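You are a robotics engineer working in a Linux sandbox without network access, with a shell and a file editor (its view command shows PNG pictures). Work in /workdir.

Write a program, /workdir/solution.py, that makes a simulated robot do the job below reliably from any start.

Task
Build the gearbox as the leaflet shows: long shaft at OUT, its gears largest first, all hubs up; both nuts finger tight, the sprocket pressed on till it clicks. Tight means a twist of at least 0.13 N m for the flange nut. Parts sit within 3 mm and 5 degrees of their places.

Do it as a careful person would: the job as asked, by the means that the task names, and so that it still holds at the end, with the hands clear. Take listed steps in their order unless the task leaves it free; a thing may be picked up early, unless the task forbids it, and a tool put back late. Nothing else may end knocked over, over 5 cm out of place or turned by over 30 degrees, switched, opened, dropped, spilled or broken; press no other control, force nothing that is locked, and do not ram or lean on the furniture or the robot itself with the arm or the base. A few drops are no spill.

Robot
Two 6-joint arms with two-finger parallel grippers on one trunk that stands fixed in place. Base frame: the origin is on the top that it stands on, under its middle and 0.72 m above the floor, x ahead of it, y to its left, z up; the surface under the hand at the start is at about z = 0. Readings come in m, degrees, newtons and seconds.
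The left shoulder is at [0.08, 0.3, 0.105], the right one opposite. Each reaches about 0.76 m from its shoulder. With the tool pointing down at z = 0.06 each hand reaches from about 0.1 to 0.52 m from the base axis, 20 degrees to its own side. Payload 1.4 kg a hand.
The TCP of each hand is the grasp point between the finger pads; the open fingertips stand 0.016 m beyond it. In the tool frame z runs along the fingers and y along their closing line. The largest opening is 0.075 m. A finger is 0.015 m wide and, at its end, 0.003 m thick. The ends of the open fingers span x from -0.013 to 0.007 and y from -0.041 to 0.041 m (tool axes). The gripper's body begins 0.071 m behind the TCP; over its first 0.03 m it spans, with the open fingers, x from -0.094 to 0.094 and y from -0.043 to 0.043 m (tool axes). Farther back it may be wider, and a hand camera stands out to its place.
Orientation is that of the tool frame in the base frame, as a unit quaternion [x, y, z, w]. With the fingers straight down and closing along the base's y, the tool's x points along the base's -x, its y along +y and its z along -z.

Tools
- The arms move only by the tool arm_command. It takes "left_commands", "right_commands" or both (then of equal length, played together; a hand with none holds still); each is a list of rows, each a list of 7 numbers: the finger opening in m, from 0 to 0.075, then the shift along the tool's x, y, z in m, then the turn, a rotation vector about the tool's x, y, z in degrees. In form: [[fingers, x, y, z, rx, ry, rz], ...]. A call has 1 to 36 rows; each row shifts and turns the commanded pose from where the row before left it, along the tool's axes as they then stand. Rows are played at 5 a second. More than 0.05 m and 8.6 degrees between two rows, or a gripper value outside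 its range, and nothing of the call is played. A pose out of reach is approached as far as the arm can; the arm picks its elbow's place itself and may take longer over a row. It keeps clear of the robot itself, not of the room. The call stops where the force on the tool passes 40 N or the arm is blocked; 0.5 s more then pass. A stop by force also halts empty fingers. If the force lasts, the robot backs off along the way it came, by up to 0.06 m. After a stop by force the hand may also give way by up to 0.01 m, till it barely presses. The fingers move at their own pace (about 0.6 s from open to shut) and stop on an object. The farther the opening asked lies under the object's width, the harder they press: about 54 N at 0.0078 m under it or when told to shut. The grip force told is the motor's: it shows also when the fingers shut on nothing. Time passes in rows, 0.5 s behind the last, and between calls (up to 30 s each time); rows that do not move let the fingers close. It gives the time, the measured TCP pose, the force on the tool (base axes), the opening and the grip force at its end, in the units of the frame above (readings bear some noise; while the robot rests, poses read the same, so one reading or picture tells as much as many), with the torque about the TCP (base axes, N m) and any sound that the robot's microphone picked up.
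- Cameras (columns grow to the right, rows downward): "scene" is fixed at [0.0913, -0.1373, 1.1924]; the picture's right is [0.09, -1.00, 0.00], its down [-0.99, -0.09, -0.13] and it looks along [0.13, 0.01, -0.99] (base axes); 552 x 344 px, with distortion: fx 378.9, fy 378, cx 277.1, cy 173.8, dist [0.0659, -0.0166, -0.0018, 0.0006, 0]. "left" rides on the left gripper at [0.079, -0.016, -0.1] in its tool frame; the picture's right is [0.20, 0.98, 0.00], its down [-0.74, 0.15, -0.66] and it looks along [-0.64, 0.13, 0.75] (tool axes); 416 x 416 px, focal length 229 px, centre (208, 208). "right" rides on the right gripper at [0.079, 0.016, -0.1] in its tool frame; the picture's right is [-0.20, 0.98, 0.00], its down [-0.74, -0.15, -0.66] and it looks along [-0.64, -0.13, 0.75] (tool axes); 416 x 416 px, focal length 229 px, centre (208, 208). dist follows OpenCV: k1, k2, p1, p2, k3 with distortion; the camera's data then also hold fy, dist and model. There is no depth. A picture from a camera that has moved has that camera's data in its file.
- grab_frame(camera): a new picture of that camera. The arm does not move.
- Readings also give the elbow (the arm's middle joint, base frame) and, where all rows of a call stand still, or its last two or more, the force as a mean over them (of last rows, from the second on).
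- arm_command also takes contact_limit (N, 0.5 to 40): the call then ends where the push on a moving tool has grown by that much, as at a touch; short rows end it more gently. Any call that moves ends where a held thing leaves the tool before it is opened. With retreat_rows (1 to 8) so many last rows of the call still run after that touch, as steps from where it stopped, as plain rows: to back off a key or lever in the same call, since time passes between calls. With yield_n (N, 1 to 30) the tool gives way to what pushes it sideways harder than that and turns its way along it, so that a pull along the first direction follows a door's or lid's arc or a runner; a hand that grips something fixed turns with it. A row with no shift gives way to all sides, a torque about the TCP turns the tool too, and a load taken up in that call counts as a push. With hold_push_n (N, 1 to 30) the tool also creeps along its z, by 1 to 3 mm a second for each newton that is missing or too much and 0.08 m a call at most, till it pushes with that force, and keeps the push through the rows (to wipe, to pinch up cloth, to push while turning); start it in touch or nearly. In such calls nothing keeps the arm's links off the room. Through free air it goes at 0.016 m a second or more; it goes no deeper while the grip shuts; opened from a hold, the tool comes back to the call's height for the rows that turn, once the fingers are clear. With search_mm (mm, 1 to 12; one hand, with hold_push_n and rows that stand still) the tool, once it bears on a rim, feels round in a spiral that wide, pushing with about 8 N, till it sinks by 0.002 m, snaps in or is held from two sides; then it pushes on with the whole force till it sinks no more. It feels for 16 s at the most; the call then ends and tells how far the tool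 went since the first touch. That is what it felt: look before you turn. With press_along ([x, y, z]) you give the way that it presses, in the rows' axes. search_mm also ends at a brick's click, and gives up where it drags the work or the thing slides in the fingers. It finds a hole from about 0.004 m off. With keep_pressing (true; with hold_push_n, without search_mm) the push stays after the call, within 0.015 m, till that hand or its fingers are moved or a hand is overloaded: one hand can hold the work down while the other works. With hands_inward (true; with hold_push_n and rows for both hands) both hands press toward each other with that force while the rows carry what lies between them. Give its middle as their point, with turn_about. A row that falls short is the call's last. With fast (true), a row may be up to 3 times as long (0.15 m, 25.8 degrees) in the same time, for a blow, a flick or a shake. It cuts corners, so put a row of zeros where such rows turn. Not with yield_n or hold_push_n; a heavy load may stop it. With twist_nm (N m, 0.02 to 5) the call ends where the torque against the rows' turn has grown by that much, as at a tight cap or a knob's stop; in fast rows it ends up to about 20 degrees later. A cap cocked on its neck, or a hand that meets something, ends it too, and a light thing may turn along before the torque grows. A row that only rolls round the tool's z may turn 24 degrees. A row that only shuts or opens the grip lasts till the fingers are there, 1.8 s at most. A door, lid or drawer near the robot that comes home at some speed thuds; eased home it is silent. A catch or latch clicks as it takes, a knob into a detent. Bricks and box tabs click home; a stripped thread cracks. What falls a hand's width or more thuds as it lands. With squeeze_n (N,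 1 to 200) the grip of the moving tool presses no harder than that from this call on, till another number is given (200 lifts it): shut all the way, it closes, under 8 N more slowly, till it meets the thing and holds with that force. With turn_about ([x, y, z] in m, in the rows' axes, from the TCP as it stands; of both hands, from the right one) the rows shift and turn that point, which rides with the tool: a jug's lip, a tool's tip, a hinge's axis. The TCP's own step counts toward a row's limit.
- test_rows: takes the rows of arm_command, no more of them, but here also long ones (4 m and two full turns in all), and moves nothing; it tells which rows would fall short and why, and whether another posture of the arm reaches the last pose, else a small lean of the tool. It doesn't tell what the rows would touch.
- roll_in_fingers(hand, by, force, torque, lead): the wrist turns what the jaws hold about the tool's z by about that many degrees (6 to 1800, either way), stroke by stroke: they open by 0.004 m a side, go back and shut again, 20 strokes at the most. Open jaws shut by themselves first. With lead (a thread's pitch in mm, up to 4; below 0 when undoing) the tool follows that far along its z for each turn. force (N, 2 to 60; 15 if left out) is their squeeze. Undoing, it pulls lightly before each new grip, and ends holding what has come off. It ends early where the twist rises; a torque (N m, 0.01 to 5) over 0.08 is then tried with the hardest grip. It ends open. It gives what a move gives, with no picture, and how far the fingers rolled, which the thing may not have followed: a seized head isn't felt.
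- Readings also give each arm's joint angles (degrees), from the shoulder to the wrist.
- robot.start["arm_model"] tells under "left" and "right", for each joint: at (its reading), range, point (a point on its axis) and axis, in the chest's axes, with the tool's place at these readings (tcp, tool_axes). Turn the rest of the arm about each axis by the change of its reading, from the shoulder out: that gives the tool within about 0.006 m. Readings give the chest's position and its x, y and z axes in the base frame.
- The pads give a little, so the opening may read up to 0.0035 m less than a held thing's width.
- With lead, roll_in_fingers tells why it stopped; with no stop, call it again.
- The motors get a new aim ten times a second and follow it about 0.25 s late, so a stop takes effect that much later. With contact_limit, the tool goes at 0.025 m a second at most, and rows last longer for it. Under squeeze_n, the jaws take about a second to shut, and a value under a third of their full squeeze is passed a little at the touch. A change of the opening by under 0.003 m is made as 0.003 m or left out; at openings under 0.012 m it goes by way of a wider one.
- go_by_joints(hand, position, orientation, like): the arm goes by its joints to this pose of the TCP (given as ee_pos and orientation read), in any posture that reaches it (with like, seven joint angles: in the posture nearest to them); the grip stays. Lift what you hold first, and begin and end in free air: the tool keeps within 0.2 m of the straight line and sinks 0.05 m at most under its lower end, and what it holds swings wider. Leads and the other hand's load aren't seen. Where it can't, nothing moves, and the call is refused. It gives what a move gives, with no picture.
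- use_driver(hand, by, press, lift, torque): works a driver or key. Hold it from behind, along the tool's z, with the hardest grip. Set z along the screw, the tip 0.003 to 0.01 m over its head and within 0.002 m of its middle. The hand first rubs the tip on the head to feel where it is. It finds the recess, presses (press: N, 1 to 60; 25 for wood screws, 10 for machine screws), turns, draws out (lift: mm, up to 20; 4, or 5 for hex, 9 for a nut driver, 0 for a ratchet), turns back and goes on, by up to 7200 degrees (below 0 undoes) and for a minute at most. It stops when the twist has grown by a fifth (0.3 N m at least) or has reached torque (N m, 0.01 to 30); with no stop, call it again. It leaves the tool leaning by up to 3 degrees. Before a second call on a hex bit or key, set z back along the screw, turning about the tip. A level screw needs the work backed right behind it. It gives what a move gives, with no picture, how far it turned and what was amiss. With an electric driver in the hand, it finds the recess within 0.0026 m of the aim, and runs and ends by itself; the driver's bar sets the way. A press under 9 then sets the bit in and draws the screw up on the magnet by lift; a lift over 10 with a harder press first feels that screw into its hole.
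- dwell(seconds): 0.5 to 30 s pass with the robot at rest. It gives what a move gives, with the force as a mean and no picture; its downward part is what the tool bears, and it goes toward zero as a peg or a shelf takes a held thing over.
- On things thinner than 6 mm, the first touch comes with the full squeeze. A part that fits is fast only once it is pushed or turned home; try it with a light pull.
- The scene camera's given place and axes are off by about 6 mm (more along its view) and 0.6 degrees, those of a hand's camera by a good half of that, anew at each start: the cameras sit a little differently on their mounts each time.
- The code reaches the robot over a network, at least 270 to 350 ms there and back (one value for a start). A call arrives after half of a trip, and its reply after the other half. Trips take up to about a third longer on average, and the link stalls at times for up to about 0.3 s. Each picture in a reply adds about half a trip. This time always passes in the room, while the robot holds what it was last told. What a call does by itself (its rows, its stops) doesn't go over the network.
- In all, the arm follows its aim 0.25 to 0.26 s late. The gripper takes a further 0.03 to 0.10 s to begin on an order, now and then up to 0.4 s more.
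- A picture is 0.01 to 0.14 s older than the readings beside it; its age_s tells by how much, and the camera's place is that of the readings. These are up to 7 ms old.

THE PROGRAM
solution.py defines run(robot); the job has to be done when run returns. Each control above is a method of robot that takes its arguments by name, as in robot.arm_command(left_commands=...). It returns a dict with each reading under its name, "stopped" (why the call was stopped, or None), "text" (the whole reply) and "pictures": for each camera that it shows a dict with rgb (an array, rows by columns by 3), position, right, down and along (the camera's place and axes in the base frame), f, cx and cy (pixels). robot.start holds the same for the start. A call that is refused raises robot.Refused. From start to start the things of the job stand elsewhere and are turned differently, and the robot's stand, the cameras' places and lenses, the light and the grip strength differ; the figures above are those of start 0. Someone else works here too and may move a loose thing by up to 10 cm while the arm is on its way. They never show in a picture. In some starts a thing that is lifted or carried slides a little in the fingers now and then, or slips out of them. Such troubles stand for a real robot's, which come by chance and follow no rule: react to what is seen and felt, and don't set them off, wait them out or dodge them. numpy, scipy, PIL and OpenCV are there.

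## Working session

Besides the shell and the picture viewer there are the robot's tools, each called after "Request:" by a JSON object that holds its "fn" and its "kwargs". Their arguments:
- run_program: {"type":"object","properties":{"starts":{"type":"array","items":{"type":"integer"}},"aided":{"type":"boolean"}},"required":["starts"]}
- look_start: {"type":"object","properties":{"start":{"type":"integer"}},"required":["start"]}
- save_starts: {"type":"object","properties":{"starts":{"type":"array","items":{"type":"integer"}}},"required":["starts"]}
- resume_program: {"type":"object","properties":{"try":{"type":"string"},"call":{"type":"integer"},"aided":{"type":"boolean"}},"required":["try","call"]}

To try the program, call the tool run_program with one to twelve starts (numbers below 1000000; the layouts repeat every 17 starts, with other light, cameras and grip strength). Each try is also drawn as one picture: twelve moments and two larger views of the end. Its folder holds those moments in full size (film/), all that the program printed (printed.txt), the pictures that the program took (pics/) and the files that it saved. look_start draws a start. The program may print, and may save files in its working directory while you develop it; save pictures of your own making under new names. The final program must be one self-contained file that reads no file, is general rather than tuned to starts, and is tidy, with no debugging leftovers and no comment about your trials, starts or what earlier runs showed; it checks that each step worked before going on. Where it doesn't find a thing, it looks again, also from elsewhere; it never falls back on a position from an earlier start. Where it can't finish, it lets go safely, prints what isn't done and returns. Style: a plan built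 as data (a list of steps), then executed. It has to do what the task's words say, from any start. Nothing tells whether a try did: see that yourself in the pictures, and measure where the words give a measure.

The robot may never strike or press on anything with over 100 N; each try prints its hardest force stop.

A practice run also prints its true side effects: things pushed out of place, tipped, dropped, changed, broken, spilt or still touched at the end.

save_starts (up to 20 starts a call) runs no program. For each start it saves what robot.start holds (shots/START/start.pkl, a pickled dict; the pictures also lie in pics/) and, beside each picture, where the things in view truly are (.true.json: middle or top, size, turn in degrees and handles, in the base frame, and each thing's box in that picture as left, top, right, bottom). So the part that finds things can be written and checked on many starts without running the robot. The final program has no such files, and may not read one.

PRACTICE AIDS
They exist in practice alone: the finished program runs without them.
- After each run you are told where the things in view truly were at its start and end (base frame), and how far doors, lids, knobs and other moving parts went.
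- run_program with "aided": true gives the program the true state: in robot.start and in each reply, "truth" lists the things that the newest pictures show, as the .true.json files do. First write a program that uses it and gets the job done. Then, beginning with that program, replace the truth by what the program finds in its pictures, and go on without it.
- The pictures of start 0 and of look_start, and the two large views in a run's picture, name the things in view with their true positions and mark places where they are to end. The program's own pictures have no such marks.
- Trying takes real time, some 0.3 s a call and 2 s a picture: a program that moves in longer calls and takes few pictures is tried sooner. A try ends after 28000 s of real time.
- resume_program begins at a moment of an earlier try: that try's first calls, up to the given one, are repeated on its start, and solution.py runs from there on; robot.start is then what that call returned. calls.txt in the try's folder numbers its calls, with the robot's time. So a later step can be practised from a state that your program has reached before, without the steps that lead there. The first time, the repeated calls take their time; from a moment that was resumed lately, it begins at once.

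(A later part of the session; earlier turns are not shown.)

View /workdir/v/b.png

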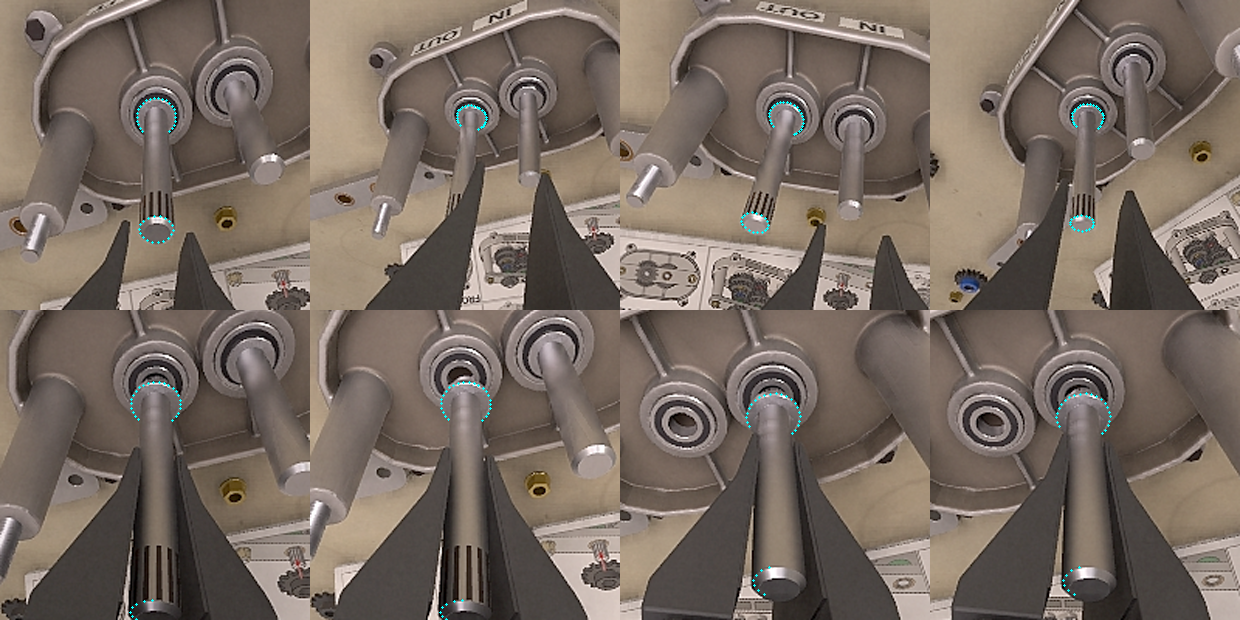

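```bash
cd /workdir && ls && wc -l src/*.py dev/*.py && cat src/a_geometry.py src/b_shapes.py
```

```text
dev
pics
runs
shots
solution.py
src
start0
v
   175 src/a_geometry.py
   270 src/b_shapes.py
   265 src/c_vision.py
   153 src/d_belief.py
   139 src/e_arm.py
   173 src/f_room.py
   161 src/g_search.py
   229 src/h_handling.py
   303 src/i_assembly.py
   105 src/j_plan.py
    68 dev/ba.py
    29 dev/base0.py
    50 dev/base1.py
    15 dev/bias.py
    33 dev/bias2.py
     5 dev/build.py
    58 dev/common.py
  1971 dev/core.py
    71 dev/dims.py
    25 dev/ev.py
    25 dev/evd.py
    12 dev/evh.py
     8 dev/evs.py
    44 dev/fake.py
    52 dev/ffit.py
    89 dev/hfit.py
     6 dev/hp.py
    18 dev/kin0.py
    18 dev/m2.py
    15 dev/m3.py
    47 dev/meas.py
    12 dev/off.py
    13 dev/rect.py
    40 dev/sh.py
    10 dev/t1.py
    11 dev/t10.py
    35 dev/t11.py
    17 dev/t12.py
    22 dev/t13.py
    20 dev/t14.py
    10 dev/t2.py
    48 dev/t3.py
    11 dev/t4.py
    19 dev/t5.py
     7 dev/t6.py
    15 dev/t7.py
    13 dev/t8.py
    11 dev/t9.py
    43 dev/trace.py
    24 dev/u.py
    36 dev/x1.py
    25 dev/x10.py
    42 dev/x2.py
    30 dev/x3.py
    33 dev/x4.py
    12 dev/x5.py
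    41 dev/x6.py
   116 dev/x7.py
    46 dev/x8.py
    23 dev/x9.py
    90 dev/xh.py
     4 dev/xs.py
  5511 total
"""Builds the gearbox of the leaflet with a two-armed robot.

The arms' readings are degrees off, so every picture of a hand camera is matched
against outline models of the fingers, the housing and the parts. One Kalman
filter learns from these matches where the things are and how each arm errs, and
all moves are planned in the true frame that results. The job itself is the
list PLAN at the end of the file.
"""
import itertools
from dataclasses import dataclass
from typing import Callable

import cv2
import numpy as np
from scipy.spatial.transform import Rotation

MM = 1e-3
DEG = np.pi / 180
SIDES = ("left", "right")
X, Y, Z = np.eye(3)
DOWN = np.diag([-1.0, 1.0, -1.0])


class Trouble(Exception):
    """A step did not work as it should."""


# ------------------------------------------------------------------ geometry

def turn(vector):
    """Rotation matrix of a rotation vector."""
    return cv2.Rodrigues(np.asarray(vector, float))[0]


def turn_vector(matrix):
    return Rotation.from_matrix(matrix).as_rotvec()


def frame(axes=np.eye(3), origin=(0, 0, 0)):
    pose = np.eye(4)
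    pose[:3, :3], pose[:3, 3] = axes, origin
    return pose


def inverse(pose):
    return frame(pose[:3, :3].T, -pose[:3, :3].T @ pose[:3, 3])


def carry(pose, points):
    return np.asarray(points) @ pose[:3, :3].T + pose[:3, 3]


def shifted(pose, shift):
    return frame(pose[:3, :3], pose[:3, 3] + shift)


def twisted(pose, twist):
    """The pose turned about its own origin and shifted, both in its parent's axes."""
    return frame(turn(twist[:3]) @ pose[:3, :3], pose[:3, 3] + twist[3:])


def twist_between(first, second):
    return np.r_[turn_vector(second[:3, :3] @ first[:3, :3].T), second[:3, 3] - first[:3, 3]]


def between(first, second, count):
    """Evenly spaced poses after the first, up to the second."""
    twist = twist_between(first, second)
    return [twisted(first, twist * step / count) for step in range(1, count + 1)]


def upright(position, yaw=0.0):
    return frame(turn(yaw * Z), position)


def tool_axes(yaw, tilt):
    """Fingers down, then tilted about their level closing line toward the heading yaw."""
    return turn(yaw * Z) @ turn(-tilt * Y) @ DOWN


def heading(vector):
    return np.arctan2(vector[1], vector[0])


def level(yaw):
    return np.array([np.cos(yaw), np.sin(yaw), 0.0])


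def wrap(angle, period=2 * np.pi):
    return (angle + period / 2) % period - period / 2


def length(vectors):
    return np.linalg.norm(vectors, axis=-1)


def lean_of(pose):
    return np.arccos(np.clip(pose[2, 2], -1, 1))


def lever(offset):
    """Takes a twist about one point to the twist about the point that far from it."""
    matrix = np.eye(6)
    matrix[3:, :3] = np.cross(np.eye(3), offset).T
    return matrix


def both_parts(axes):
    return np.kron(np.eye(2), axes)


class Linkage:
    """Kinematics of one arm; its joints are swing, shoulder, elbow, pitch, lean and roll."""

    MOVING = [0, 1, 3, 4, 5, 6]
    AXES = np.array([Z, Y, Y, Y, X, Z])
    SQUARE = np.array([0, 0, 90, 90, 90, 0]) * DEG
    MASSES = np.array([1.4, 1.0, 0.4, 0.4, 0.9])

    def __init__(self, start, side):
        model = start["arm_model"][side]
        points, axes, at, ranges = (np.array(model[key], float)[self.MOVING] for key in ("point", "axis", "at", "range"))
        moved, spots, self.signs = frame(origin=start["chest position"]), [], np.ones(6)
        for joint in range(6):
            spots.append(carry(moved, points[joint]))
            self.signs[joint] = np.sign(moved[:3, :3] @ axes[joint] @ self.AXES[joint])
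            spin = turn(axes[joint] / length(axes[joint]) * (self.SQUARE[joint] - at[joint] * DEG))
            moved = moved @ frame(spin, points[joint] - spin @ points[joint])
        base, shoulder, elbow, pitch, lean, roll = spots
        wrist = np.array([roll[0], base[1], lean[2]])
        self.base = np.array([base[0], base[1], shoulder[2]])
        chain = [self.base, shoulder, elbow, pitch, wrist, wrist, carry(moved, model["tcp"])]
        self.links = np.diff(chain, axis=0) * [1, 0, 1]
        self.limits = np.sort((ranges * DEG - self.SQUARE[:, None]) * self.signs[:, None])
        self.straight = -np.arctan2(self.links[2, 0], self.links[2, 2])

    def from_reading(self, degrees):
        return (np.array(degrees)[self.MOVING] * DEG - self.SQUARE) * self.signs

    def forward(self, joints):
        """The tool's pose, the joints' places followed by the TCP, and the joints' axes."""
        axes, spots, hinges = np.eye(3), [self.base], []
        for angle, axis, link in zip(joints, self.AXES, self.links):
            hinges.append(axes @ axis)
            axes = axes @ turn(angle * axis)
            spots.append(spots[-1] + axes @ link)
        return frame(axes @ DOWN, spots[-1]), np.array(spots), np.array(hinges)

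    def solve(self, pose):
        """The joints for a pose, with the arm stretched toward it if it is too far."""
        axes = pose[:3, :3] @ DOWN
        wrist = pose[:3, 3] - axes @ self.links[5] - self.base
        swing = heading(wrist)
        rest = turn(-swing * Z) @ axes
        slope = np.arctan2(rest[0, 2], rest[2, 2])
        out, _, up = np.array([length(wrist[:2]), 0, wrist[2]]) - self.links[0] - turn(slope * Y) @ self.links[3]
        upper, fore, span = length(self.links[1]), length(self.links[2]), np.hypot(out, up)
        bend = np.arccos(np.clip((span ** 2 - upper ** 2 - fore ** 2) / (2 * upper * fore), -1, 1))
        shoulder = np.arctan2(out, up) - np.arctan2(fore * np.sin(bend), upper + fore * np.cos(bend))
        elbow = bend + self.straight
        return np.array([swing, shoulder, elbow, slope - shoulder - elbow,
                         -np.arcsin(np.clip(rest[1, 2], -1, 1)), np.arctan2(rest[1, 0], rest[1, 1])])

    def slack(self, joints):
        """The least angle left to a joint's end or to the stretched arm."""
        ends = np.minimum(joints - self.limits[:, 0], self.limits[:, 1] - joints)
        return min(ends.min(), (joints[2] - self.straight - 8 * DEG) / 3)

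    def loads(self, spots, hinges):
        """The torque of the arm's own weight about each joint."""
        middles = np.array([(spots[1] + spots[2]) / 2, (spots[2] + spots[3]) / 2, spots[3], spots[4],
                            spots[5] - hinges[5] * 0.075 + 0.15 * (spots[6] - spots[5] + hinges[5] * 0.166)])
        arms = np.cross(middles[None] - spots[:6, None], -9.81 * Z * self.MASSES[:, None])
        borne = np.arange(1, 6)[None] >= np.arange(6)[:, None]
        return np.einsum("jmk,jm,jk->j", arms, borne, hinges)


# -------------------------------------------------------------------- shapes
# Shapes are given in mm, with the origin in the middle of the thing's foot. An edge
# point is a row: place, tangent, outward normal, and the contrast. That is inside minus
# outside in brightness, red over green and blue over yellow; then a bright line; then
# a step in brightness of either sign.

LIGHT, RED, BLUE, RIDGE, STEP = np.eye(5)
DARK, STEEL, BRASS, BRONZE = -LIGHT, 1.5 * BLUE, -0.7 * BLUE, 0.3 * RED - 0.5 * BLUE
TINTS = {"red": 0.6 * RED, "yellow": 0.2 * LIGHT - 0.5 * BLUE, "blue": 0.6 * BLUE - 0.2 * RED, "green": -0.7 * RED}
HUES = {"red": (0.96, -0.39), "yellow": (0.1, -1.05), "blue": (-0.46, 0.96), "green": (-0.7, 0.0),
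        "steel": (-0.04, 0.16), "brass": (0.13, -0.6), "wood": (0.2, -0.25)}

SEAT_Y, SEAT_TOP, SEAT_FLOOR = 25, 24.8, 16.5
POST_Y, POST_TOP, STUD_TOP = 88, 110, 137.5
BEARING_TALL, GEAR_TALL, TEETH_TALL, HUB = 11, 19, 11, 13.1
SHAFT_PIN, COLLAR_TOP, SHAFT_RADIUS = 14, 16.5, 7.5
BRIDGE_TALL, NUT_TALL, FLANGE_TALL, NUT_FLAT = 12, 12, 2, 7.5
SPROCKET_TALL, SPROCKET_DISC, SPROCKET_HUB, SPROCKET_TEETH = 15, 4.5, 13.4, 13
RACK_Y, RACK_FOOT, RACK_TOP, RACK_HALF = 28, 6, 19, (20, 50)
LEAFLET_HALF, LEAFLET_TALL, LEAFLET_LEAN = 210, 265, 27 * DEG
BENCH_FRONT, BENCH_BACK, BENCH_HALF = -450, 390, 630


def edge_rows(places, tangents, normals, contrast):
    places = np.asarray(places, float) * MM
    return np.hstack([np.broadcast_to(part, (len(places), np.shape(part)[-1]))
                      for part in (places, tangents, normals, contrast)])


def circle(middle, radius, contrast, eye=None, facing=(-1, 1)):
    """A level circle; with an eye, only the arc whose normal faces it within these cosines."""
    angles = np.linspace(0, 2 * np.pi, int(np.clip(2.6 * radius, 16, 48)), endpoint=False)
    normals = np.c_[np.cos(angles), np.sin(angles), 0 * angles]
    if eye is not None:
        sight = eye - middle - radius * normals
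        cosine = (normals * sight).sum(1) / length(sight)
        normals = normals[(cosine >= facing[0]) & (cosine <= facing[1])]
    return edge_rows(middle + radius * normals, np.cross(Z, normals), normals, contrast)


def line(first, second, outward, contrast, spacing=3.0):
    span = np.subtract(second, first)
    count = max(1, round(length(span) / spacing))
    return edge_rows(first + np.outer((np.arange(count) + 0.5) / count, span), span / length(span), outward, contrast)


def flanks(foot, top, radii, contrast, eye):
    """The two side lines of an upright cone."""
    sight = (eye - foot) * [1, 1, 0]
    radius = radii[0] + (radii[1] - radii[0]) * (eye[2] - foot[2]) / (top - foot[2])
    spread = np.arccos(np.clip(radius / length(sight), -1, 1))
    normals = [level(heading(sight) + sign * spread) for sign in (1, -1)]
    return np.vstack([line(foot + radii[0] * normal, foot + (top - foot[2]) * Z + radii[1] * normal, normal, contrast)
                      for normal in normals])


def drum(foot, top, radius, contrast, eye):
    """The outline of an upright cylinder."""
    return np.vstack([circle(foot * [1, 1, 0] + top * Z, radius, contrast, eye, (-1, 0.05)),
                      circle(foot, radius, contrast, eye, (0.05, 1)), flanks(foot, top, (radius, radius), contrast, eye)])


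def prism(corners, foot, top, contrast, eye, spacing=3.0):
    """The outline of an upright prism whose corners run anticlockwise."""
    rows = []
    for first, second in zip(corners, np.roll(corners, -1, 0)):
        normal = np.cross(second - first, Z) / length(second - first)
        height = foot if normal @ (eye - first) > 0 else top
        if height is not None:
            rows.append(line(first + height * Z, second + height * Z, normal, contrast, spacing))
    return np.vstack(rows) if rows else np.zeros((0, 14))


RIM = [np.array([59, 0, 29.2])] + [59 * level(angle) + [0, 45, 29.2] for angle in np.linspace(0, np.pi / 2, 5)]


def housing_edges(eye):
    rows = []
    for sign in (1, -1):
        seat, post = sign * SEAT_Y * Y, sign * POST_Y * Y
        rows += [circle(seat + SEAT_TOP * Z, 23.3, LIGHT), circle(seat + SEAT_TOP * Z, 17.8, DARK, eye, (-1, 0.05)),
                 circle(seat + SEAT_FLOOR * Z, 11.7, DARK, eye, (-1, 0.2)),
                 flanks(post + 40 * Z, POST_TOP, (14.6, 11.8), DARK, eye),
                 circle(post + POST_TOP * Z, 11.8, STEEL, eye, (-1, 0)),
                 circle(post + STUD_TOP * Z, 4.2, STEEL, eye, (-1, 0.05))]
        for end in (1, -1):
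            corners = [corner * [end, sign, 1] for corner in RIM]
            rows += [line(first, second, [end, sign, 0], RIDGE) for first, second in zip(corners, corners[1:])]
            rows.append(line(seat + [28 * end, 0, 18], seat + [48 * end, 0, 18], Y, RIDGE))
            if end * eye[0] > 40:
                rows.append(circle(np.array([63.7 * end, 78.2 * sign, 16.2]), 5, DARK, eye, (-1, 0.05)))
    return np.vstack(rows)


def rack_edges(eye):
    corners = np.array([[1, -1, 0], [1, 1, 0], [-1, 1, 0], [-1, -1, 0]]) * [*RACK_HALF, 0]
    return prism(corners, 0, RACK_TOP, 2 * BRONZE, eye)


def leaflet_edges(eye):
    foot, rise = LEAFLET_HALF * Y, LEAFLET_TALL * (Z + np.tan(LEAFLET_LEAN) * X)
    return np.vstack([line(first, second, outward, LIGHT + STEEL / 2, 10) for first, second, outward in
                      ((-foot, foot, -rise), (foot, foot + rise, Y), (-foot, rise - foot, -Y))])


def bearing_edges(eye):
    top = BEARING_TALL * Z
    return np.vstack([circle(top, 14.45, DARK), circle(top, 11.05, LIGHT), circle(top, 17.2, STEEL, eye, (-1, 0))])


def shaft_edges(tall):
    def edges(eye):
        return np.vstack([circle(COLLAR_TOP * Z, 12.3, STEEL), circle((tall - 1.5) * Z, 7.1, STEEL)])
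    return edges


def gear_edges(colour):
    def edges(eye):
        return np.vstack([drum(TEETH_TALL * Z, GEAR_TALL, HUB, TINTS[colour], eye), circle(GEAR_TALL * Z, 8.85, -TINTS[colour])])
    return edges


def bridge_edges(eye):
    rows = []
    for sign in (1, -1):
        bush, hole = sign * SEAT_Y * Y + BRIDGE_TALL * Z, sign * POST_Y * Y + BRIDGE_TALL * Z
        rows += [circle(bush, 11.1, BRONZE), circle(hole, 5.3, DARK),
                 line([19 * sign, -80, BRIDGE_TALL], [19 * sign, 80, BRIDGE_TALL], sign * X, STEEL + 0.3 * LIGHT, 5)]
    return np.vstack(rows)


def nut_edges(eye):
    top, normals = NUT_TALL * Z, np.array([level(angle) for angle in np.arange(6) * 60 * DEG])
    corners = (normals + np.roll(normals, 1, 0)) * NUT_FLAT / 1.5
    facing = normals @ eye > NUT_FLAT
    rows = [circle(0.5 * Z, 10.5, BRASS, eye, (0, 1)), circle(1.5 * Z, 10.5, BRASS, eye, (-0.3, 0)), circle(top, 5, STEP)]
    for side in range(6):
        rows.append(line(corners[side] + top, corners[side - 5] + top, normals[side], STEP if facing[side] else BRASS, 1.5))
        if facing[side] and facing[side - 1]:
            rows.append(line(corners[side] + 3 * Z, corners[side] + 0.95 * top, np.cross(Z, corners[side]), STEP, 1.5))
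    return np.vstack(rows)


def sprocket_edges(eye):
    rows = [circle(SPROCKET_TALL * Z, 7.4, DARK), circle(SPROCKET_TALL * Z, SPROCKET_HUB, RIDGE, eye, (0.3, 1))]
    for notch in np.arange(SPROCKET_TEETH) * 2 * np.pi / SPROCKET_TEETH:
        tooth = notch + np.pi / SPROCKET_TEETH
        normals = np.array([level(angle) for angle in np.r_[tooth + np.array([-2.5, 2.5]) * DEG, notch + np.linspace(-60, 60, 5) * DEG]])
        places = np.vstack([27.3 * normals[:2], 26.1 * level(notch) - 3.8 * normals[2:]])
        places[:, 2] = np.where(((eye - places) * normals).sum(1) > 0, 0.7, SPROCKET_DISC)
        rows.append(edge_rows(places, np.cross(Z, normals), normals, DARK))
    return np.vstack(rows)


FINGER_Z = np.array([13.6, 12, 4, -4, -12, -24, -36, -46, -71])
FINGER_INNER = np.array([-0.2, -0.1, 0.3, 0.7, 1.1, 1.7, 2.3, 2.8, 4.0])
FINGER_OUTER = np.array([2.6, 3.0, 4.4, 5.9, 7.1, 11.9, 16.9, 21.0, 30.0])
FINGER_BACK = np.array([5.0, -3.6, -12.9, -20.7, -27.5, -37.9, -48.2, -56.2, -90.0])
FINGER_FRONT = 7.0


def finger_lines(width, sign):
    """A finger's front outer, front inner and back inner edge in the tool's frame."""
    front, inner, outer = 0 * FINGER_Z + FINGER_FRONT, width / 2 + FINGER_INNER, width / 2 + FINGER_OUTER
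    return np.c_[front, sign * outer, FINGER_Z], np.c_[front, sign * inner, FINGER_Z], np.c_[FINGER_BACK, sign * inner, FINGER_Z]


def finger_edges(width):
    def edges(eye):
        rows = []
        for sign in (1, -1):
            outer, front, back = finger_lines(width, sign)
            rows.append(line(outer[0], front[0], X + Z, DARK, 1.0))
            for corners, normal in ((outer[:-1], sign * Y), (back[1:-2], -sign * Y)):
                rows += [line(first, second, normal, DARK) for first, second in zip(corners, corners[1:])]
        return np.vstack(rows)
    return edges


def ring(height, radius, contrast, gap, y=0.0):
    """Marks round a level circle. Marks are edge points whose normal is as long as the edge is blunt."""
    normals = np.array([level(angle) for angle in np.arange(16) * np.pi / 8])
    return edge_rows([0, y, height] + radius * normals, np.cross(Z, normals), normals * gap * MM, contrast)


def stripe(first, second, outward, contrast, gap, spacing):
    return line(np.array(first), np.array(second), np.array(outward) * gap * MM, contrast, spacing)


def housing_marks():
    rows = []
    for sign in (1, -1):
        rows += [ring(SEAT_TOP, 20.5, 2 * RIDGE, 7, sign * SEAT_Y)]
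        for end in (1, -1):
            corners = [corner * [end, sign, 1] for corner in RIM]
            for first, second in zip(corners, corners[1:]):
                outward = np.cross(second - first, Z) / length(second - first) * end * sign
                rows += [stripe(first, second, outward, RIDGE, 5, 15), stripe(first, second, outward, DARK, 14, 15)]
    return np.vstack(rows)


def leaflet_marks():
    foot, rise = LEAFLET_HALF * Y, LEAFLET_TALL * (Z + np.tan(LEAFLET_LEAN) * X)
    return np.vstack([stripe(first, second, outward, LIGHT + STEEL / 2, 5, spacing) for first, second, outward, spacing in
                      ((-foot, foot, -X, 15), (foot, foot + rise, Y, 25), (-foot, rise - foot, -Y, 25))])


def bridge_marks():
    rows = [ring(BRIDGE_TALL, 11.1, BRONZE, 2, sign * SEAT_Y) for sign in (1, -1)]
    return np.vstack(rows + [stripe([x, -85, BRIDGE_TALL], [x, 85, BRIDGE_TALL], np.sign(x) * X, STEEL, 3, 9) for x in (19, -19)])


@dataclass(frozen=True)
class Shape:
    """How a kind of thing looks and what room it takes.

    solids are upright cylinders (x, y, radius, foot, top); period is the turn that leaves it the same;
    paint is a circle (height, radius) and the hue there, against that of the bench.
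    """
    edges: Callable
    solids: tuple = ()
    period: float = 0.0
    marks: np.ndarray = None
    paint: tuple = ()
    teeth: int = 0

    @property
    def tall(self):
        return max(solid[4] for solid in self.solids) * MM


def shaft_shape(tall):
    """Its marks and paint are those of a shaft that stands in the rack."""
    return Shape(shaft_edges(tall), ((0, 0, SHAFT_RADIUS, 0, tall - 1.5), (0, 0, 12, SHAFT_PIN, COLLAR_TOP)), 0.0,
                 ring(RACK_FOOT + COLLAR_TOP, 12, STEEL - RED, 2.5), (RACK_TOP, 17, HUES["wood"]))


def gear_shape(colour, teeth):
    marks = [ring(GEAR_TALL, HUB, TINTS[colour], 2), ring(GEAR_TALL, 8.85, -TINTS[colour], 2), ring(8, 1.25 * teeth + 1, STEEL + DARK / 2, 4)]
    return Shape(gear_edges(colour), ((0, 0, 1.25 * (teeth + 2), 0, TEETH_TALL), (0, 0, HUB, TEETH_TALL, GEAR_TALL)), 0.0,
                 np.vstack(marks), (GEAR_TALL, 11, HUES[colour]), teeth)


TEETH = {"small red gear": 14, "large red gear": 26, "small yellow gear": 16, "large yellow gear": 24,
         "small blue gear": 17, "large blue gear": 23, "small green gear": 15, "large green gear": 25}
POSTS = tuple(solid for y in (POST_Y, -POST_Y)
              for solid in ((0, y, 14.5, 0, 60), (0, y, 12.5, 60, POST_TOP), (0, y, 5, POST_TOP, STUD_TOP)))
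WALL = tuple((x * end, y * sign, 5, 0, 28.5) for first, second in zip(RIM, RIM[1:]) for end in (1, -1) for sign in (1, -1)
             for x, y in line(first, second, X, RIDGE, 11)[:, :2] / MM)
FLOOR = tuple((0, y, 56, 0, 14) for y in (-45, 0, 45)) + tuple((x, y, 11, 0, 14) for x in (-64, 64) for y in (-78, 78))
BEARING_MARKS = np.vstack([ring(BEARING_TALL, 12.75, -RIDGE, 3), ring(8, 18, STEEL, 3)])
NUT_MARKS = np.vstack([ring(5, 9.5, 0.7 * BRASS, 3), ring(NUT_TALL, 5, DARK, 2)])
SPROCKET_MARKS = np.vstack([ring(3, 25, DARK / 2, 4), ring(3, 25, STEEL, 4), ring(SPROCKET_TALL, 7.4, DARK, 2)])
SHAPES = {
    "housing": Shape(housing_edges, POSTS + WALL + FLOOR, np.pi, housing_marks()),
    "leaflet": Shape(leaflet_edges, (), 2 * np.pi, leaflet_marks()),
    "rack": Shape(rack_edges, tuple((0, y, 20, 0, RACK_TOP) for y in range(-36, 37, 18)), np.pi),
    "bearing": Shape(bearing_edges, ((0, 0, 17.5, 0, BEARING_TALL),), 0.0, BEARING_MARKS, (BEARING_TALL, 9.3, HUES["steel"])),
    "long shaft": shaft_shape(128),
    "short shaft": shaft_shape(106),
    "bridge": Shape(bridge_edges, tuple((0, y, 19, 0, BRIDGE_TALL) for y in range(-85, 86, 17)), np.pi,
                    bridge_marks(), (BRIDGE_TALL, 8, HUES["steel"])),
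    "nut": Shape(nut_edges, ((0, 0, 10.5, 0, FLANGE_TALL), (0, 0, NUT_FLAT, FLANGE_TALL, NUT_TALL)), 60 * DEG,
                 NUT_MARKS, (6, 7, HUES["brass"])),
    "sprocket": Shape(sprocket_edges, ((0, 0, 27, 0.5, SPROCKET_DISC), (0, 0, SPROCKET_HUB, SPROCKET_DISC, SPROCKET_TALL)),
                      2 * np.pi / SPROCKET_TEETH, SPROCKET_MARKS, (SPROCKET_TALL, 11, HUES["steel"])),
    **{name: gear_shape(name.split()[1], teeth) for name, teeth in TEETH.items()},
}
```

```bash
cd /workdir && cat src/c_vision.py src/d_belief.py
```

```text
# -------------------------------------------------------------------- vision

STRONG = 0.12
GLINT_TRUST = 0.05  # a bright line on a rounded edge wanders with the light


def sample(image, pixels):
    """Bilinear values of an image at an array of pixels with two leading axes."""
    return cv2.remap(image, (pixels - 0.5).astype(np.float32), None, cv2.INTER_LINEAR, borderMode=cv2.BORDER_REPLICATE)


def response(step, ridge, contrasts):
    """How well steps and ridges across edges answer the contrasts expected there."""
    return (step * contrasts[..., :3]).sum(-1) + ridge[..., 0] * contrasts[..., 3] + abs(step[..., 0]) * contrasts[..., 4]


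def peaks_of(scores, apart, count):
    """The indices of the highest local maxima."""
    scores = np.float32(scores)
    peaks = np.argwhere((scores >= cv2.dilate(scores, np.ones((apart, apart), np.uint8))) & (scores != 0))
    return [tuple(peak) for peak in peaks[np.argsort(-scores[tuple(peaks.T)])[:count]]]


def hidden_by(points, eye, solids, shrink=0.8 * MM):
    """Which points lie behind one of the upright cylinders, seen from the eye."""
    if not len(solids):
        return np.zeros(len(points), bool)
    sight = (eye - points)[:, None]
    rise = np.where(abs(sight[..., 2]) < 1e-6, 1e-6, sight[..., 2])
    ends = np.sort([(solids[:, 3] + shrink - points[:, 2:]) / rise, (solids[:, 4] - shrink - points[:, 2:]) / rise], axis=0)
    first, last = np.maximum(ends[0], 0), np.minimum(ends[1], 1)
    offset = solids[None, :, :2] - points[:, None, :2]
    nearest = np.clip((offset * sight[..., :2]).sum(-1) / ((sight[..., :2] ** 2).sum(-1) + 1e-12), first, np.maximum(first, last))
    return ((last > first) & (length(nearest[..., None] * sight[..., :2] - offset) < solids[:, 2] - shrink)).any(1)


class View:
    """A picture in logarithmic brightness and opponent colours, with the camera's pose."""

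    def __init__(self, picture):
        axes = np.array([picture["right"], picture["down"], picture["along"]]).T
        self.told = frame(Rotation.from_matrix(axes).as_matrix(), picture["position"])
        self.pose = self.told
        self.focal = np.array([picture["f"], picture.get("fy", picture["f"])])
        self.centre = np.array([picture["cx"], picture["cy"]])
        self.distortion = picture.get("dist")
        red, green, blue = cv2.split(np.log(cv2.GaussianBlur(np.float32(picture["rgb"]), (0, 0), 0.7) + 12))
        self.image = cv2.merge([(red + green + blue) / 3, red - green, blue - (red + green) / 2])
        self.free = np.ones(red.shape, np.float32)

    @property
    def eye(self):
        return self.pose[:3, 3]

    def project(self, points):
        local = (points - self.eye) @ self.pose[:3, :3]
        flat = np.where(local[..., 2:] > 0.01, local[..., :2] / np.maximum(local[..., 2:], 0.01), 9.0)
        if self.distortion is not None:
            k1, k2, p1, p2, k3 = self.distortion
            x, y = np.moveaxis(np.clip(flat, -1.3, 1.3), -1, 0)
            square = x * x + y * y
            gain = 1 + square * (k1 + square * (k2 + square * k3))
            flat = np.stack([x * gain + 2 * p1 * x * y + p2 * (square + 2 * x * x),
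                             y * gain + 2 * p2 * x * y + p1 * (square + 2 * y * y)], -1)
        return flat * self.focal + self.centre

    def inside(self, pixels, border=3):
        return ((pixels > border) & (pixels < np.array(self.free.shape[::-1]) - border)).all(-1)

    def shows(self, pixels):
        return self.inside(pixels) & (sample(self.free, np.atleast_2d(pixels)[None] if pixels.ndim < 3 else pixels)
                                      .reshape(pixels.shape[:-1]) > 0.5)

    def colours(self, points):
        """The picture at those of the points that it shows."""
        pixels = self.project(points)
        return sample(self.image, pixels[None])[0][self.shows(pixels)]

    def paint_match(self, shape, pose):
        """From 0 to 1, how well a thing of that shape there would have the right hue."""
        height, radius, hue = shape.paint
        own, bench = (self.colours(pose[:3, 3] * [1, 1, 0] + circle(z * Z, r, LIGHT)[:, :3]) for z, r in ((height, radius), (0, 50)))
        if min(len(own), len(bench)) < 10:
            return 0.0
        miss = np.median(own, 0)[1:] - np.median(bench, 0)[1:] - hue
        return np.exp(-(length(miss) / (0.2 + 0.35 * length(hue))) ** 4)

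    def teeth_match(self, shape, pose):
        """From 0 to 1, how clearly the picture shows a gear's number of teeth on its pitch circle."""
        angles = np.arange(4 * shape.teeth) * np.pi / 2 / shape.teeth
        circuit = np.c_[np.cos(angles), np.sin(angles), 0 * angles] * (1.25 * shape.teeth + 0.5) + (TEETH_TALL - 1.5) * Z
        pixels = self.project(carry(pose, circuit * MM))
        beats = sample(self.image, pixels[None])[0, :, 0].reshape(-1, 4) @ [1, 1j, -1, -1j] * self.shows(pixels).reshape(-1, 4).all(1)
        return np.clip(abs(sum(np.roll(beats, step) for step in range(4))).mean() / 0.4 - 0.4, 0, 1)

    def hide_gripper(self, tool, width):
        """Blanks out the fingers and the gripper's body."""
        covered = np.zeros(self.free.shape, np.uint8)
        body = np.array(list(itertools.product((16, -60), (-70, 70), (-69, -80))))
        pieces = [body]
        for sign in (1, -1):
            corners = np.array(finger_lines(width / MM, sign))
            pieces += [corners[:, step:step + 2].reshape(-1, 3) for step in range(len(FINGER_Z) - 1)]
        for piece in pieces:
            cv2.fillConvexPoly(covered, cv2.convexHull(np.int32(self.project(carry(tool, piece * MM)))), 1)
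        self.free = np.float32(cv2.dilate(np.maximum.accumulate(covered * (np.arange(len(covered)) > 340)[:, None], 0).astype(np.uint8)
                                          | covered, np.ones((5, 5), np.uint8)) == 0)


@dataclass
class Match:
    """An outline laid on a picture: the twist that fits, its information, and how much of it was found."""
    twist: np.ndarray
    information: np.ndarray
    target: np.ndarray
    share: float
    count: int
    score: float


class Outline:
    """The edge points of a thing that a view should show, and the search for them."""

    def __init__(self, view, shape, pose, solids, masked=True):
        self.view, self.shape, self.pose, self.solids, self.masked = view, shape, pose, solids, masked

    def lay(self, twist):
        """Pixels, normals in the picture, their derivative by the twist, and contrasts."""
        view, pose = self.view, twisted(self.pose, twist)
        eye = carry(inverse(pose), view.eye)
        rows = self.shape.edges(eye / MM)
        rows = rows[~hidden_by(rows[:, :3], eye, np.reshape(self.shape.solids, (-1, 5)) * MM)]
        points = carry(pose, rows[:, :3])
        pixels = view.project(points)
        seen = (view.shows(pixels) if self.masked else view.inside(pixels)) & ~hidden_by(points, view.eye, self.solids, -0.7 * MM)
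        rows, points, pixels = rows[seen], points[seen], pixels[seen]
        by_shift = np.stack([view.project(points + 1e-5 * axis) - pixels for axis in (X, Y, Z)], -1) / 1e-5
        along, outward = (np.einsum("nij,nj->ni", by_shift, rows[:, part] @ pose[:3, :3].T) for part in (slice(3, 6), slice(6, 9)))
        normals = along[:, ::-1] * [1, -1] / (length(along)[:, None] + 1e-9)
        normals *= np.sign((normals * outward).sum(1))[:, None]
        derivative = np.concatenate([np.cross((points - pose[:3, 3])[:, None], by_shift), by_shift], -1)
        return pixels, normals, derivative, rows[:, 9:]

    def leeway(self, derivative, spread):
        """The covariance of the outline's slide in the picture, and the likeliest twist for a slide."""
        mean = derivative.mean(0)
        scatter = mean @ spread @ mean.T
        return scatter + np.eye(2), spread @ mean.T @ np.linalg.inv(scatter + 0.01 * np.eye(2))

    def coarse(self, twist, spread, tries):
        """The best few twists from sliding the outline over the picture."""
        pixels, normals, derivative, contrasts = self.lay(twist)
        if len(pixels) < 8:
            return []
        scatter, gain = self.leeway(derivative, spread)
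        if np.trace(scatter) < 4.5:
            return [twist]
        reach = np.minimum(3.5 * np.sqrt(np.diag(scatter)), 60)
        slides = np.stack(np.meshgrid(*(np.arange(-half, half + 1, 1.5) for half in reach)), -1)
        pick = slice(None, None, 1 + len(pixels) // 160)
        spots, normals, contrasts = slides.reshape(-1, 1, 2) + pixels[pick], normals[pick], contrasts[pick]
        inner, middle, outer = (sample(self.view.image, spots + step * normals) for step in (-2, 0, 2))
        answer = response(inner - outer, middle - (inner + outer) / 2, contrasts)
        found = (np.tanh(answer / (2 * STRONG)) * self.view.inside(spots)).mean(1).reshape(slides.shape[:2])
        found = found - 0.01 * np.einsum("abi,ij,abj->ab", slides, np.linalg.inv(scatter), slides)
        return [twist + gain @ slides[peak] for peak in peaks_of(found, 5, tries)]

    def measure(self, pixels, normals, contrasts, reach):
        """How far along its normal each point's edge lies, and how clear that edge is."""
        steps = np.arange(-reach - 2, reach + 2.1, 0.5)
        spots = pixels[:, None] + steps[:, None] * normals[:, None]
        tangents = normals[:, None, ::-1] * [1, -1]
        profile = sum(sample(self.view.image, spots + step * tangents) for step in (-0.8, 0, 0.8)) / 3
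        answer = response(profile[:, 3:-5] - profile[:, 5:-3], profile[:, 4:-4] - (profile[:, :-8] + profile[:, 8:]) / 2, contrasts[:, None])
        steps = steps[4:-4]
        before, here, after = answer[:, :-2], answer[:, 1:-1], answer[:, 2:]
        merit = np.where((here >= before) & (here >= after), here, 0) * np.exp(-0.5 * (steps[1:-1] / reach) ** 2)
        best = (np.arange(len(pixels)), merit.argmax(1))
        offsets = steps[1:-1][best[1]] + 0.25 * (before - after)[best] / np.minimum((before - 2 * here + after)[best], -1e-6)
        clear = np.where(merit[best] > 0.2 * STRONG, np.minimum(here[best] / STRONG, 1), 0)
        return np.where(clear > 0, offsets, 0), clear

    def refine(self, twist, spread, reaches):
        for reach in reaches:
            pixels, normals, derivative, contrasts = self.lay(twist)
            if len(pixels) < 8:
                return None
            offsets, clear = self.measure(pixels, normals, contrasts, reach)
            slope = np.einsum("ni,nij->nj", normals, derivative)
            wanted, misses, glint = offsets + slope @ twist, offsets, contrasts[:, 3] > 0
            trust = np.where(glint & (reach < 3), GLINT_TRUST, 1)
            for scale in (reach, reach / 2, reach / 4):
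                weights = trust * clear / (1 + (misses / scale) ** 2) / 0.6 ** 2
                information, target = slope.T @ (weights[:, None] * slope), slope.T @ (weights * wanted)
                pull = np.linalg.solve(np.eye(6) + information @ spread, target)
                twist = spread @ pull
                misses = wanted - slope @ twist
        found = (np.minimum(2 * clear, 1) * np.exp(-0.5 * (misses / np.where(glint, 1.2, 0.7)) ** 2)).sum()
        return Match(twist, information, target, found / len(pixels), len(pixels), found / (len(pixels) + 10) - 0.004 * pull @ twist)

    def match(self, spread, tries=3):
        """The best fit, given the covariance of the thing's twist against the camera."""
        axis, period = self.pose[:3, 2], self.shape.period
        doubt = np.sqrt(max(axis @ spread[:3, :3] @ axis, 0))
        step = 4 * DEG if period >= np.pi else period / 5
        yaws = np.arange(-2, 3) * step if period and doubt > 0.6 * step else [0.0]
        starts = [twist for yaw in yaws for twist in self.coarse(np.r_[yaw * axis, 0, 0, 0], spread, tries if len(yaws) == 1 else 1)]
        best = self.best_of(starts, spread, (4, 3, 2.5, 2, 1.5, 1.5))
        if best and 14 <= best.count < 120 and best.share < 0.85:
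            scatter, gain = self.leeway(self.lay(best.twist)[2], spread)
            nudges = [2.5 * level(angle)[:2] for angle in np.arange(6) * 60 * DEG]
            starts = [best.twist + gain @ nudge for nudge in nudges if nudge @ np.linalg.solve(scatter - 0.99 * np.eye(2), nudge) < 16]
            best = self.best_of(starts, spread, (2, 1.5, 1.5, 1.5), best)
        return best

    def best_of(self, starts, spread, reaches, *known):
        matches = [*known, *(self.refine(twist, spread, reaches) for twist in starts)]
        return max((match for match in matches if match), key=lambda match: match.score, default=None)


class Overhead:
    """A view laid out on level planes, on which the marks of a shape vote for its place."""

    def __init__(self, view, middle, half, cell):
        self.view, self.cell, self.planes, self.answers = view, cell, {}, {}
        steps = np.arange(-half, half, cell)
        self.grid = np.stack(np.meshgrid(middle[0] + steps, middle[1] + steps, [0.0]), -1)[:, :, 0]

    def slid(self, plane, shift):
        """At each cell, the plane's value that far from it."""
        matrix = np.c_[np.eye(2), -shift[:2] / self.cell]
        return cv2.warpAffine(plane, matrix, plane.shape[1::-1], borderMode=cv2.BORDER_REPLICATE)

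    def answer(self, height, normal, contrast):
        """How well each cell answers one kind of mark."""
        step, gap = round(heading(normal) / (np.pi / 8)) % 16, round(length(normal), 4)
        key = (round(height, 3), step, gap, contrast.tobytes())
        if key[0] not in self.planes:
            pixels = self.view.project(self.grid + height * Z)
            self.planes[key[0]] = sample(self.view.image, pixels), np.float32(self.view.shows(pixels))
        if key not in self.answers:
            plane, shown = self.planes[key[0]]
            inner, outer = (self.slid(plane, sign * gap * level(step * np.pi / 8)) for sign in (-1, 1))
            self.answers[key] = shown * np.tanh(response(inner - outer, plane - (inner + outer) / 2, np.float32(contrast)) / (2 * STRONG))
        return self.answers[key]

    def votes(self, marks, yaw):
        size, axes = len(self.grid), turn(yaw * Z)
        total = np.zeros((size, size), np.float32)
        for mark in marks:
            column, row = np.round(axes @ mark[:3] / self.cell).astype(int)[:2]
            source, sink = (tuple(slice(max(sign * step, 0), max(size + min(sign * step, 0), 0)) for step in (row, column)) for sign in (1, -1))
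            total[sink] += self.answer(mark[2], axes @ mark[6:9], mark[9:])[source]
        return total / len(marks)

    def candidates(self, shape, count):
        """The best places for a shape, as scores with poses."""
        yaws = np.arange(0, shape.period, 3 * DEG) if shape.period >= np.pi else [0.0]
        best, turned = np.zeros((2, len(self.grid), len(self.grid)), np.float32)
        for yaw in yaws:
            votes = self.votes(shape.marks, yaw)
            best, turned = np.maximum(votes, best), np.where(votes > best, yaw, turned)
        return [(float(best[peak]), upright(self.grid[peak], turned[peak])) for peak in peaks_of(best, 9, count)]


# -------------------------------------------------------------------- belief

class Belief:
    """The Kalman filter. Its members keep their own estimates and get a slot in the covariance."""

    SIZE = 216

    def __init__(self):
        self.spread = np.zeros((self.SIZE, self.SIZE))
        self.members = []

    def enrol(self, member, sigmas):
        first = self.members[-1].slot.stop if self.members else 0
        member.slot = slice(first, first + len(sigmas))
        self.members.append(member)
        self.reset(member, sigmas)

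    def reset(self, member, sigmas):
        self.fade(member.slot, 0.0)
        self.loosen(member.slot, sigmas)

    def fade(self, slot, kept):
        self.spread[slot] *= np.reshape(kept, (-1, 1))
        self.spread[:, slot] *= kept

    def loosen(self, slot, sigmas):
        self.spread[slot, slot] += np.diag(np.square(sigmas))

    def update(self, slope, noise, information, target):
        """Takes in a measurement of slope @ state + noise, given in information form."""
        shared = self.spread @ slope.T
        gain = shared @ np.linalg.inv(np.eye(len(slope)) + information @ (slope @ shared + noise))
        change = gain @ target
        self.spread -= gain @ information @ shared.T
        self.spread = (self.spread + self.spread.T) / 2
        for member in self.members:
            member.correct(change[member.slot])


def sigmas_of(lean, yaw, across, up):
    """Standard deviations of an upright thing's twist, from degrees and mm."""
    return np.array([lean * DEG, lean * DEG, yaw * DEG, across * MM, across * MM, up * MM])


class Body:
    """Something with an uncertain pose in its parent's frame; with no parent, in the base frame."""

    def __init__(self, belief, local, sigmas, parent=None):
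        self.belief, self.local, self.parent = belief, local, parent
        belief.enrol(self, sigmas)

    @property
    def pose(self):
        return self.parent.pose @ self.local if self.parent else self.local

    @property
    def position(self):
        return self.pose[:3, 3]

    def correct(self, change):
        self.local = twisted(self.local, change)

    def slope(self):
        """The derivative of its twist in the base frame by the filter's state."""
        if not self.parent:
            return np.eye(6, Belief.SIZE, self.slot.start)
        outer = self.parent.pose
        slope = lever(outer[:3, :3] @ self.local[:3, 3]) @ self.parent.slope()
        slope[:, self.slot] = both_parts(outer[:3, :3])
        return slope

    def slope_against(self, other):
        return self.slope() - lever(self.position - other.pose[:3, 3]) @ other.slope()

    def doubt_against(self, other):
        """The standard deviation of its level position as seen from the other."""
        slope = self.slope_against(other)[3:5]
        return np.sqrt(np.linalg.eigvalsh(slope @ self.belief.spread @ slope.T)[-1])

    def put(self, parent, local, sigmas):
        self.parent, self.local = parent, local
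        self.belief.reset(self, sigmas)


class Thing(Body):
    def __init__(self, belief, kind):
        super().__init__(belief, np.eye(4), np.zeros(6))
        self.kind, self.shape, self.known = kind, SHAPES[kind], False

    def put(self, parent, local, sigmas):
        super().put(parent, local, sigmas)
        self.known = True

    def solids(self):
        """Its cylinders in the base frame."""
        solids = np.reshape(self.shape.solids, (-1, 5)) * MM
        middles = carry(self.pose, np.c_[solids[:, :2], solids[:, 3:].mean(1)])
        halves = (solids[:, 4] - solids[:, 3]) / 2
        return np.c_[middles[:, :2], solids[:, 2], middles[:, 2] - halves, middles[:, 2] + halves]


class Hand:
    """Where a tool truly is. Each joint errs by an offset, a give under load, a scale and a drift."""

    OFFSET = np.array([2.5, 2.5, 2.5, 2.5, 2.5, 2.5]) * DEG
    GIVE = np.array([0.0, 0.15, 0.3, 0.5, 0.5, 0.0]) * DEG
    SCALE = np.array([0.6, 0.6, 0.6, 0.6, 0.6, 0.6]) * DEG
    DRIFT = np.array([0.2, 0.15, 0.15, 0.25, 0.25, 0.25]) * DEG

    def __init__(self, belief, start, side):
        self.belief, self.side, self.linkage = belief, side, Linkage(start, side)
        self.errors = np.zeros((4, 6))
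        belief.enrol(self, np.r_[self.OFFSET, self.GIVE, self.SCALE, self.DRIFT])
        self.home = self.joints = self.linkage.from_reading(start[side + "_joint angles"])
        self.width = start[side + "_width"]
        picture = start["pictures"][side]
        sign = 1 if side == "left" else -1
        axes = np.array([[0.2029 * sign, 0.9792, 0], [-0.7382, 0.1530 * sign, -0.6570], [-0.6434, 0.1333 * sign, 0.7539]]).T
        self.mount = frame(Rotation.from_matrix(axes).as_matrix(), np.array([78.9, -16.45 * sign, -100.1]) * MM)
        self.camera = Body(belief, self.mount, np.repeat([0.25 * DEG, 3 * MM], 3), self)
        self.read(View(picture).told @ inverse(self.mount))

    def factors(self, joints):
        loads = self.linkage.loads(*self.linkage.forward(joints)[1:])
        return np.array([np.ones(6), loads, joints - self.home, np.ones(6)])

    def read(self, told):
        """Takes in the tool's pose as the motors tell it."""
        joints = self.linkage.solve(told)
        kept = np.exp(-abs(joints - self.joints) / (20 * DEG) - length(joints - self.joints) / (120 * DEG))
        drift = slice(self.slot.stop - 6, self.slot.stop)
        self.belief.fade(drift, kept)
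        self.belief.loosen(drift, self.DRIFT * np.sqrt(1 - kept ** 2))
        self.errors[3] *= kept
        self.told, self.joints, self.now = told, joints, self.factors(joints)
        self.correct(np.zeros(24))

    def correct(self, change):
        self.errors += change.reshape(4, 6)
        self.pose, spots, hinges = self.linkage.forward(self.joints + (self.errors * self.now).sum(0))
        self.by_joints = np.hstack([hinges, np.cross(hinges, spots[6] - spots[:6])]).T

    def slope(self):
        slope = np.zeros((6, Belief.SIZE))
        slope[:, self.slot] = np.tile(self.by_joints, 4) * self.now.ravel()
        return slope

    def joints_for(self, pose):
        """What the joints read when the tool truly has this pose."""
        joints = self.linkage.solve(pose)
        return joints - (self.errors * self.factors(joints - self.errors[0])).sum(0)
```

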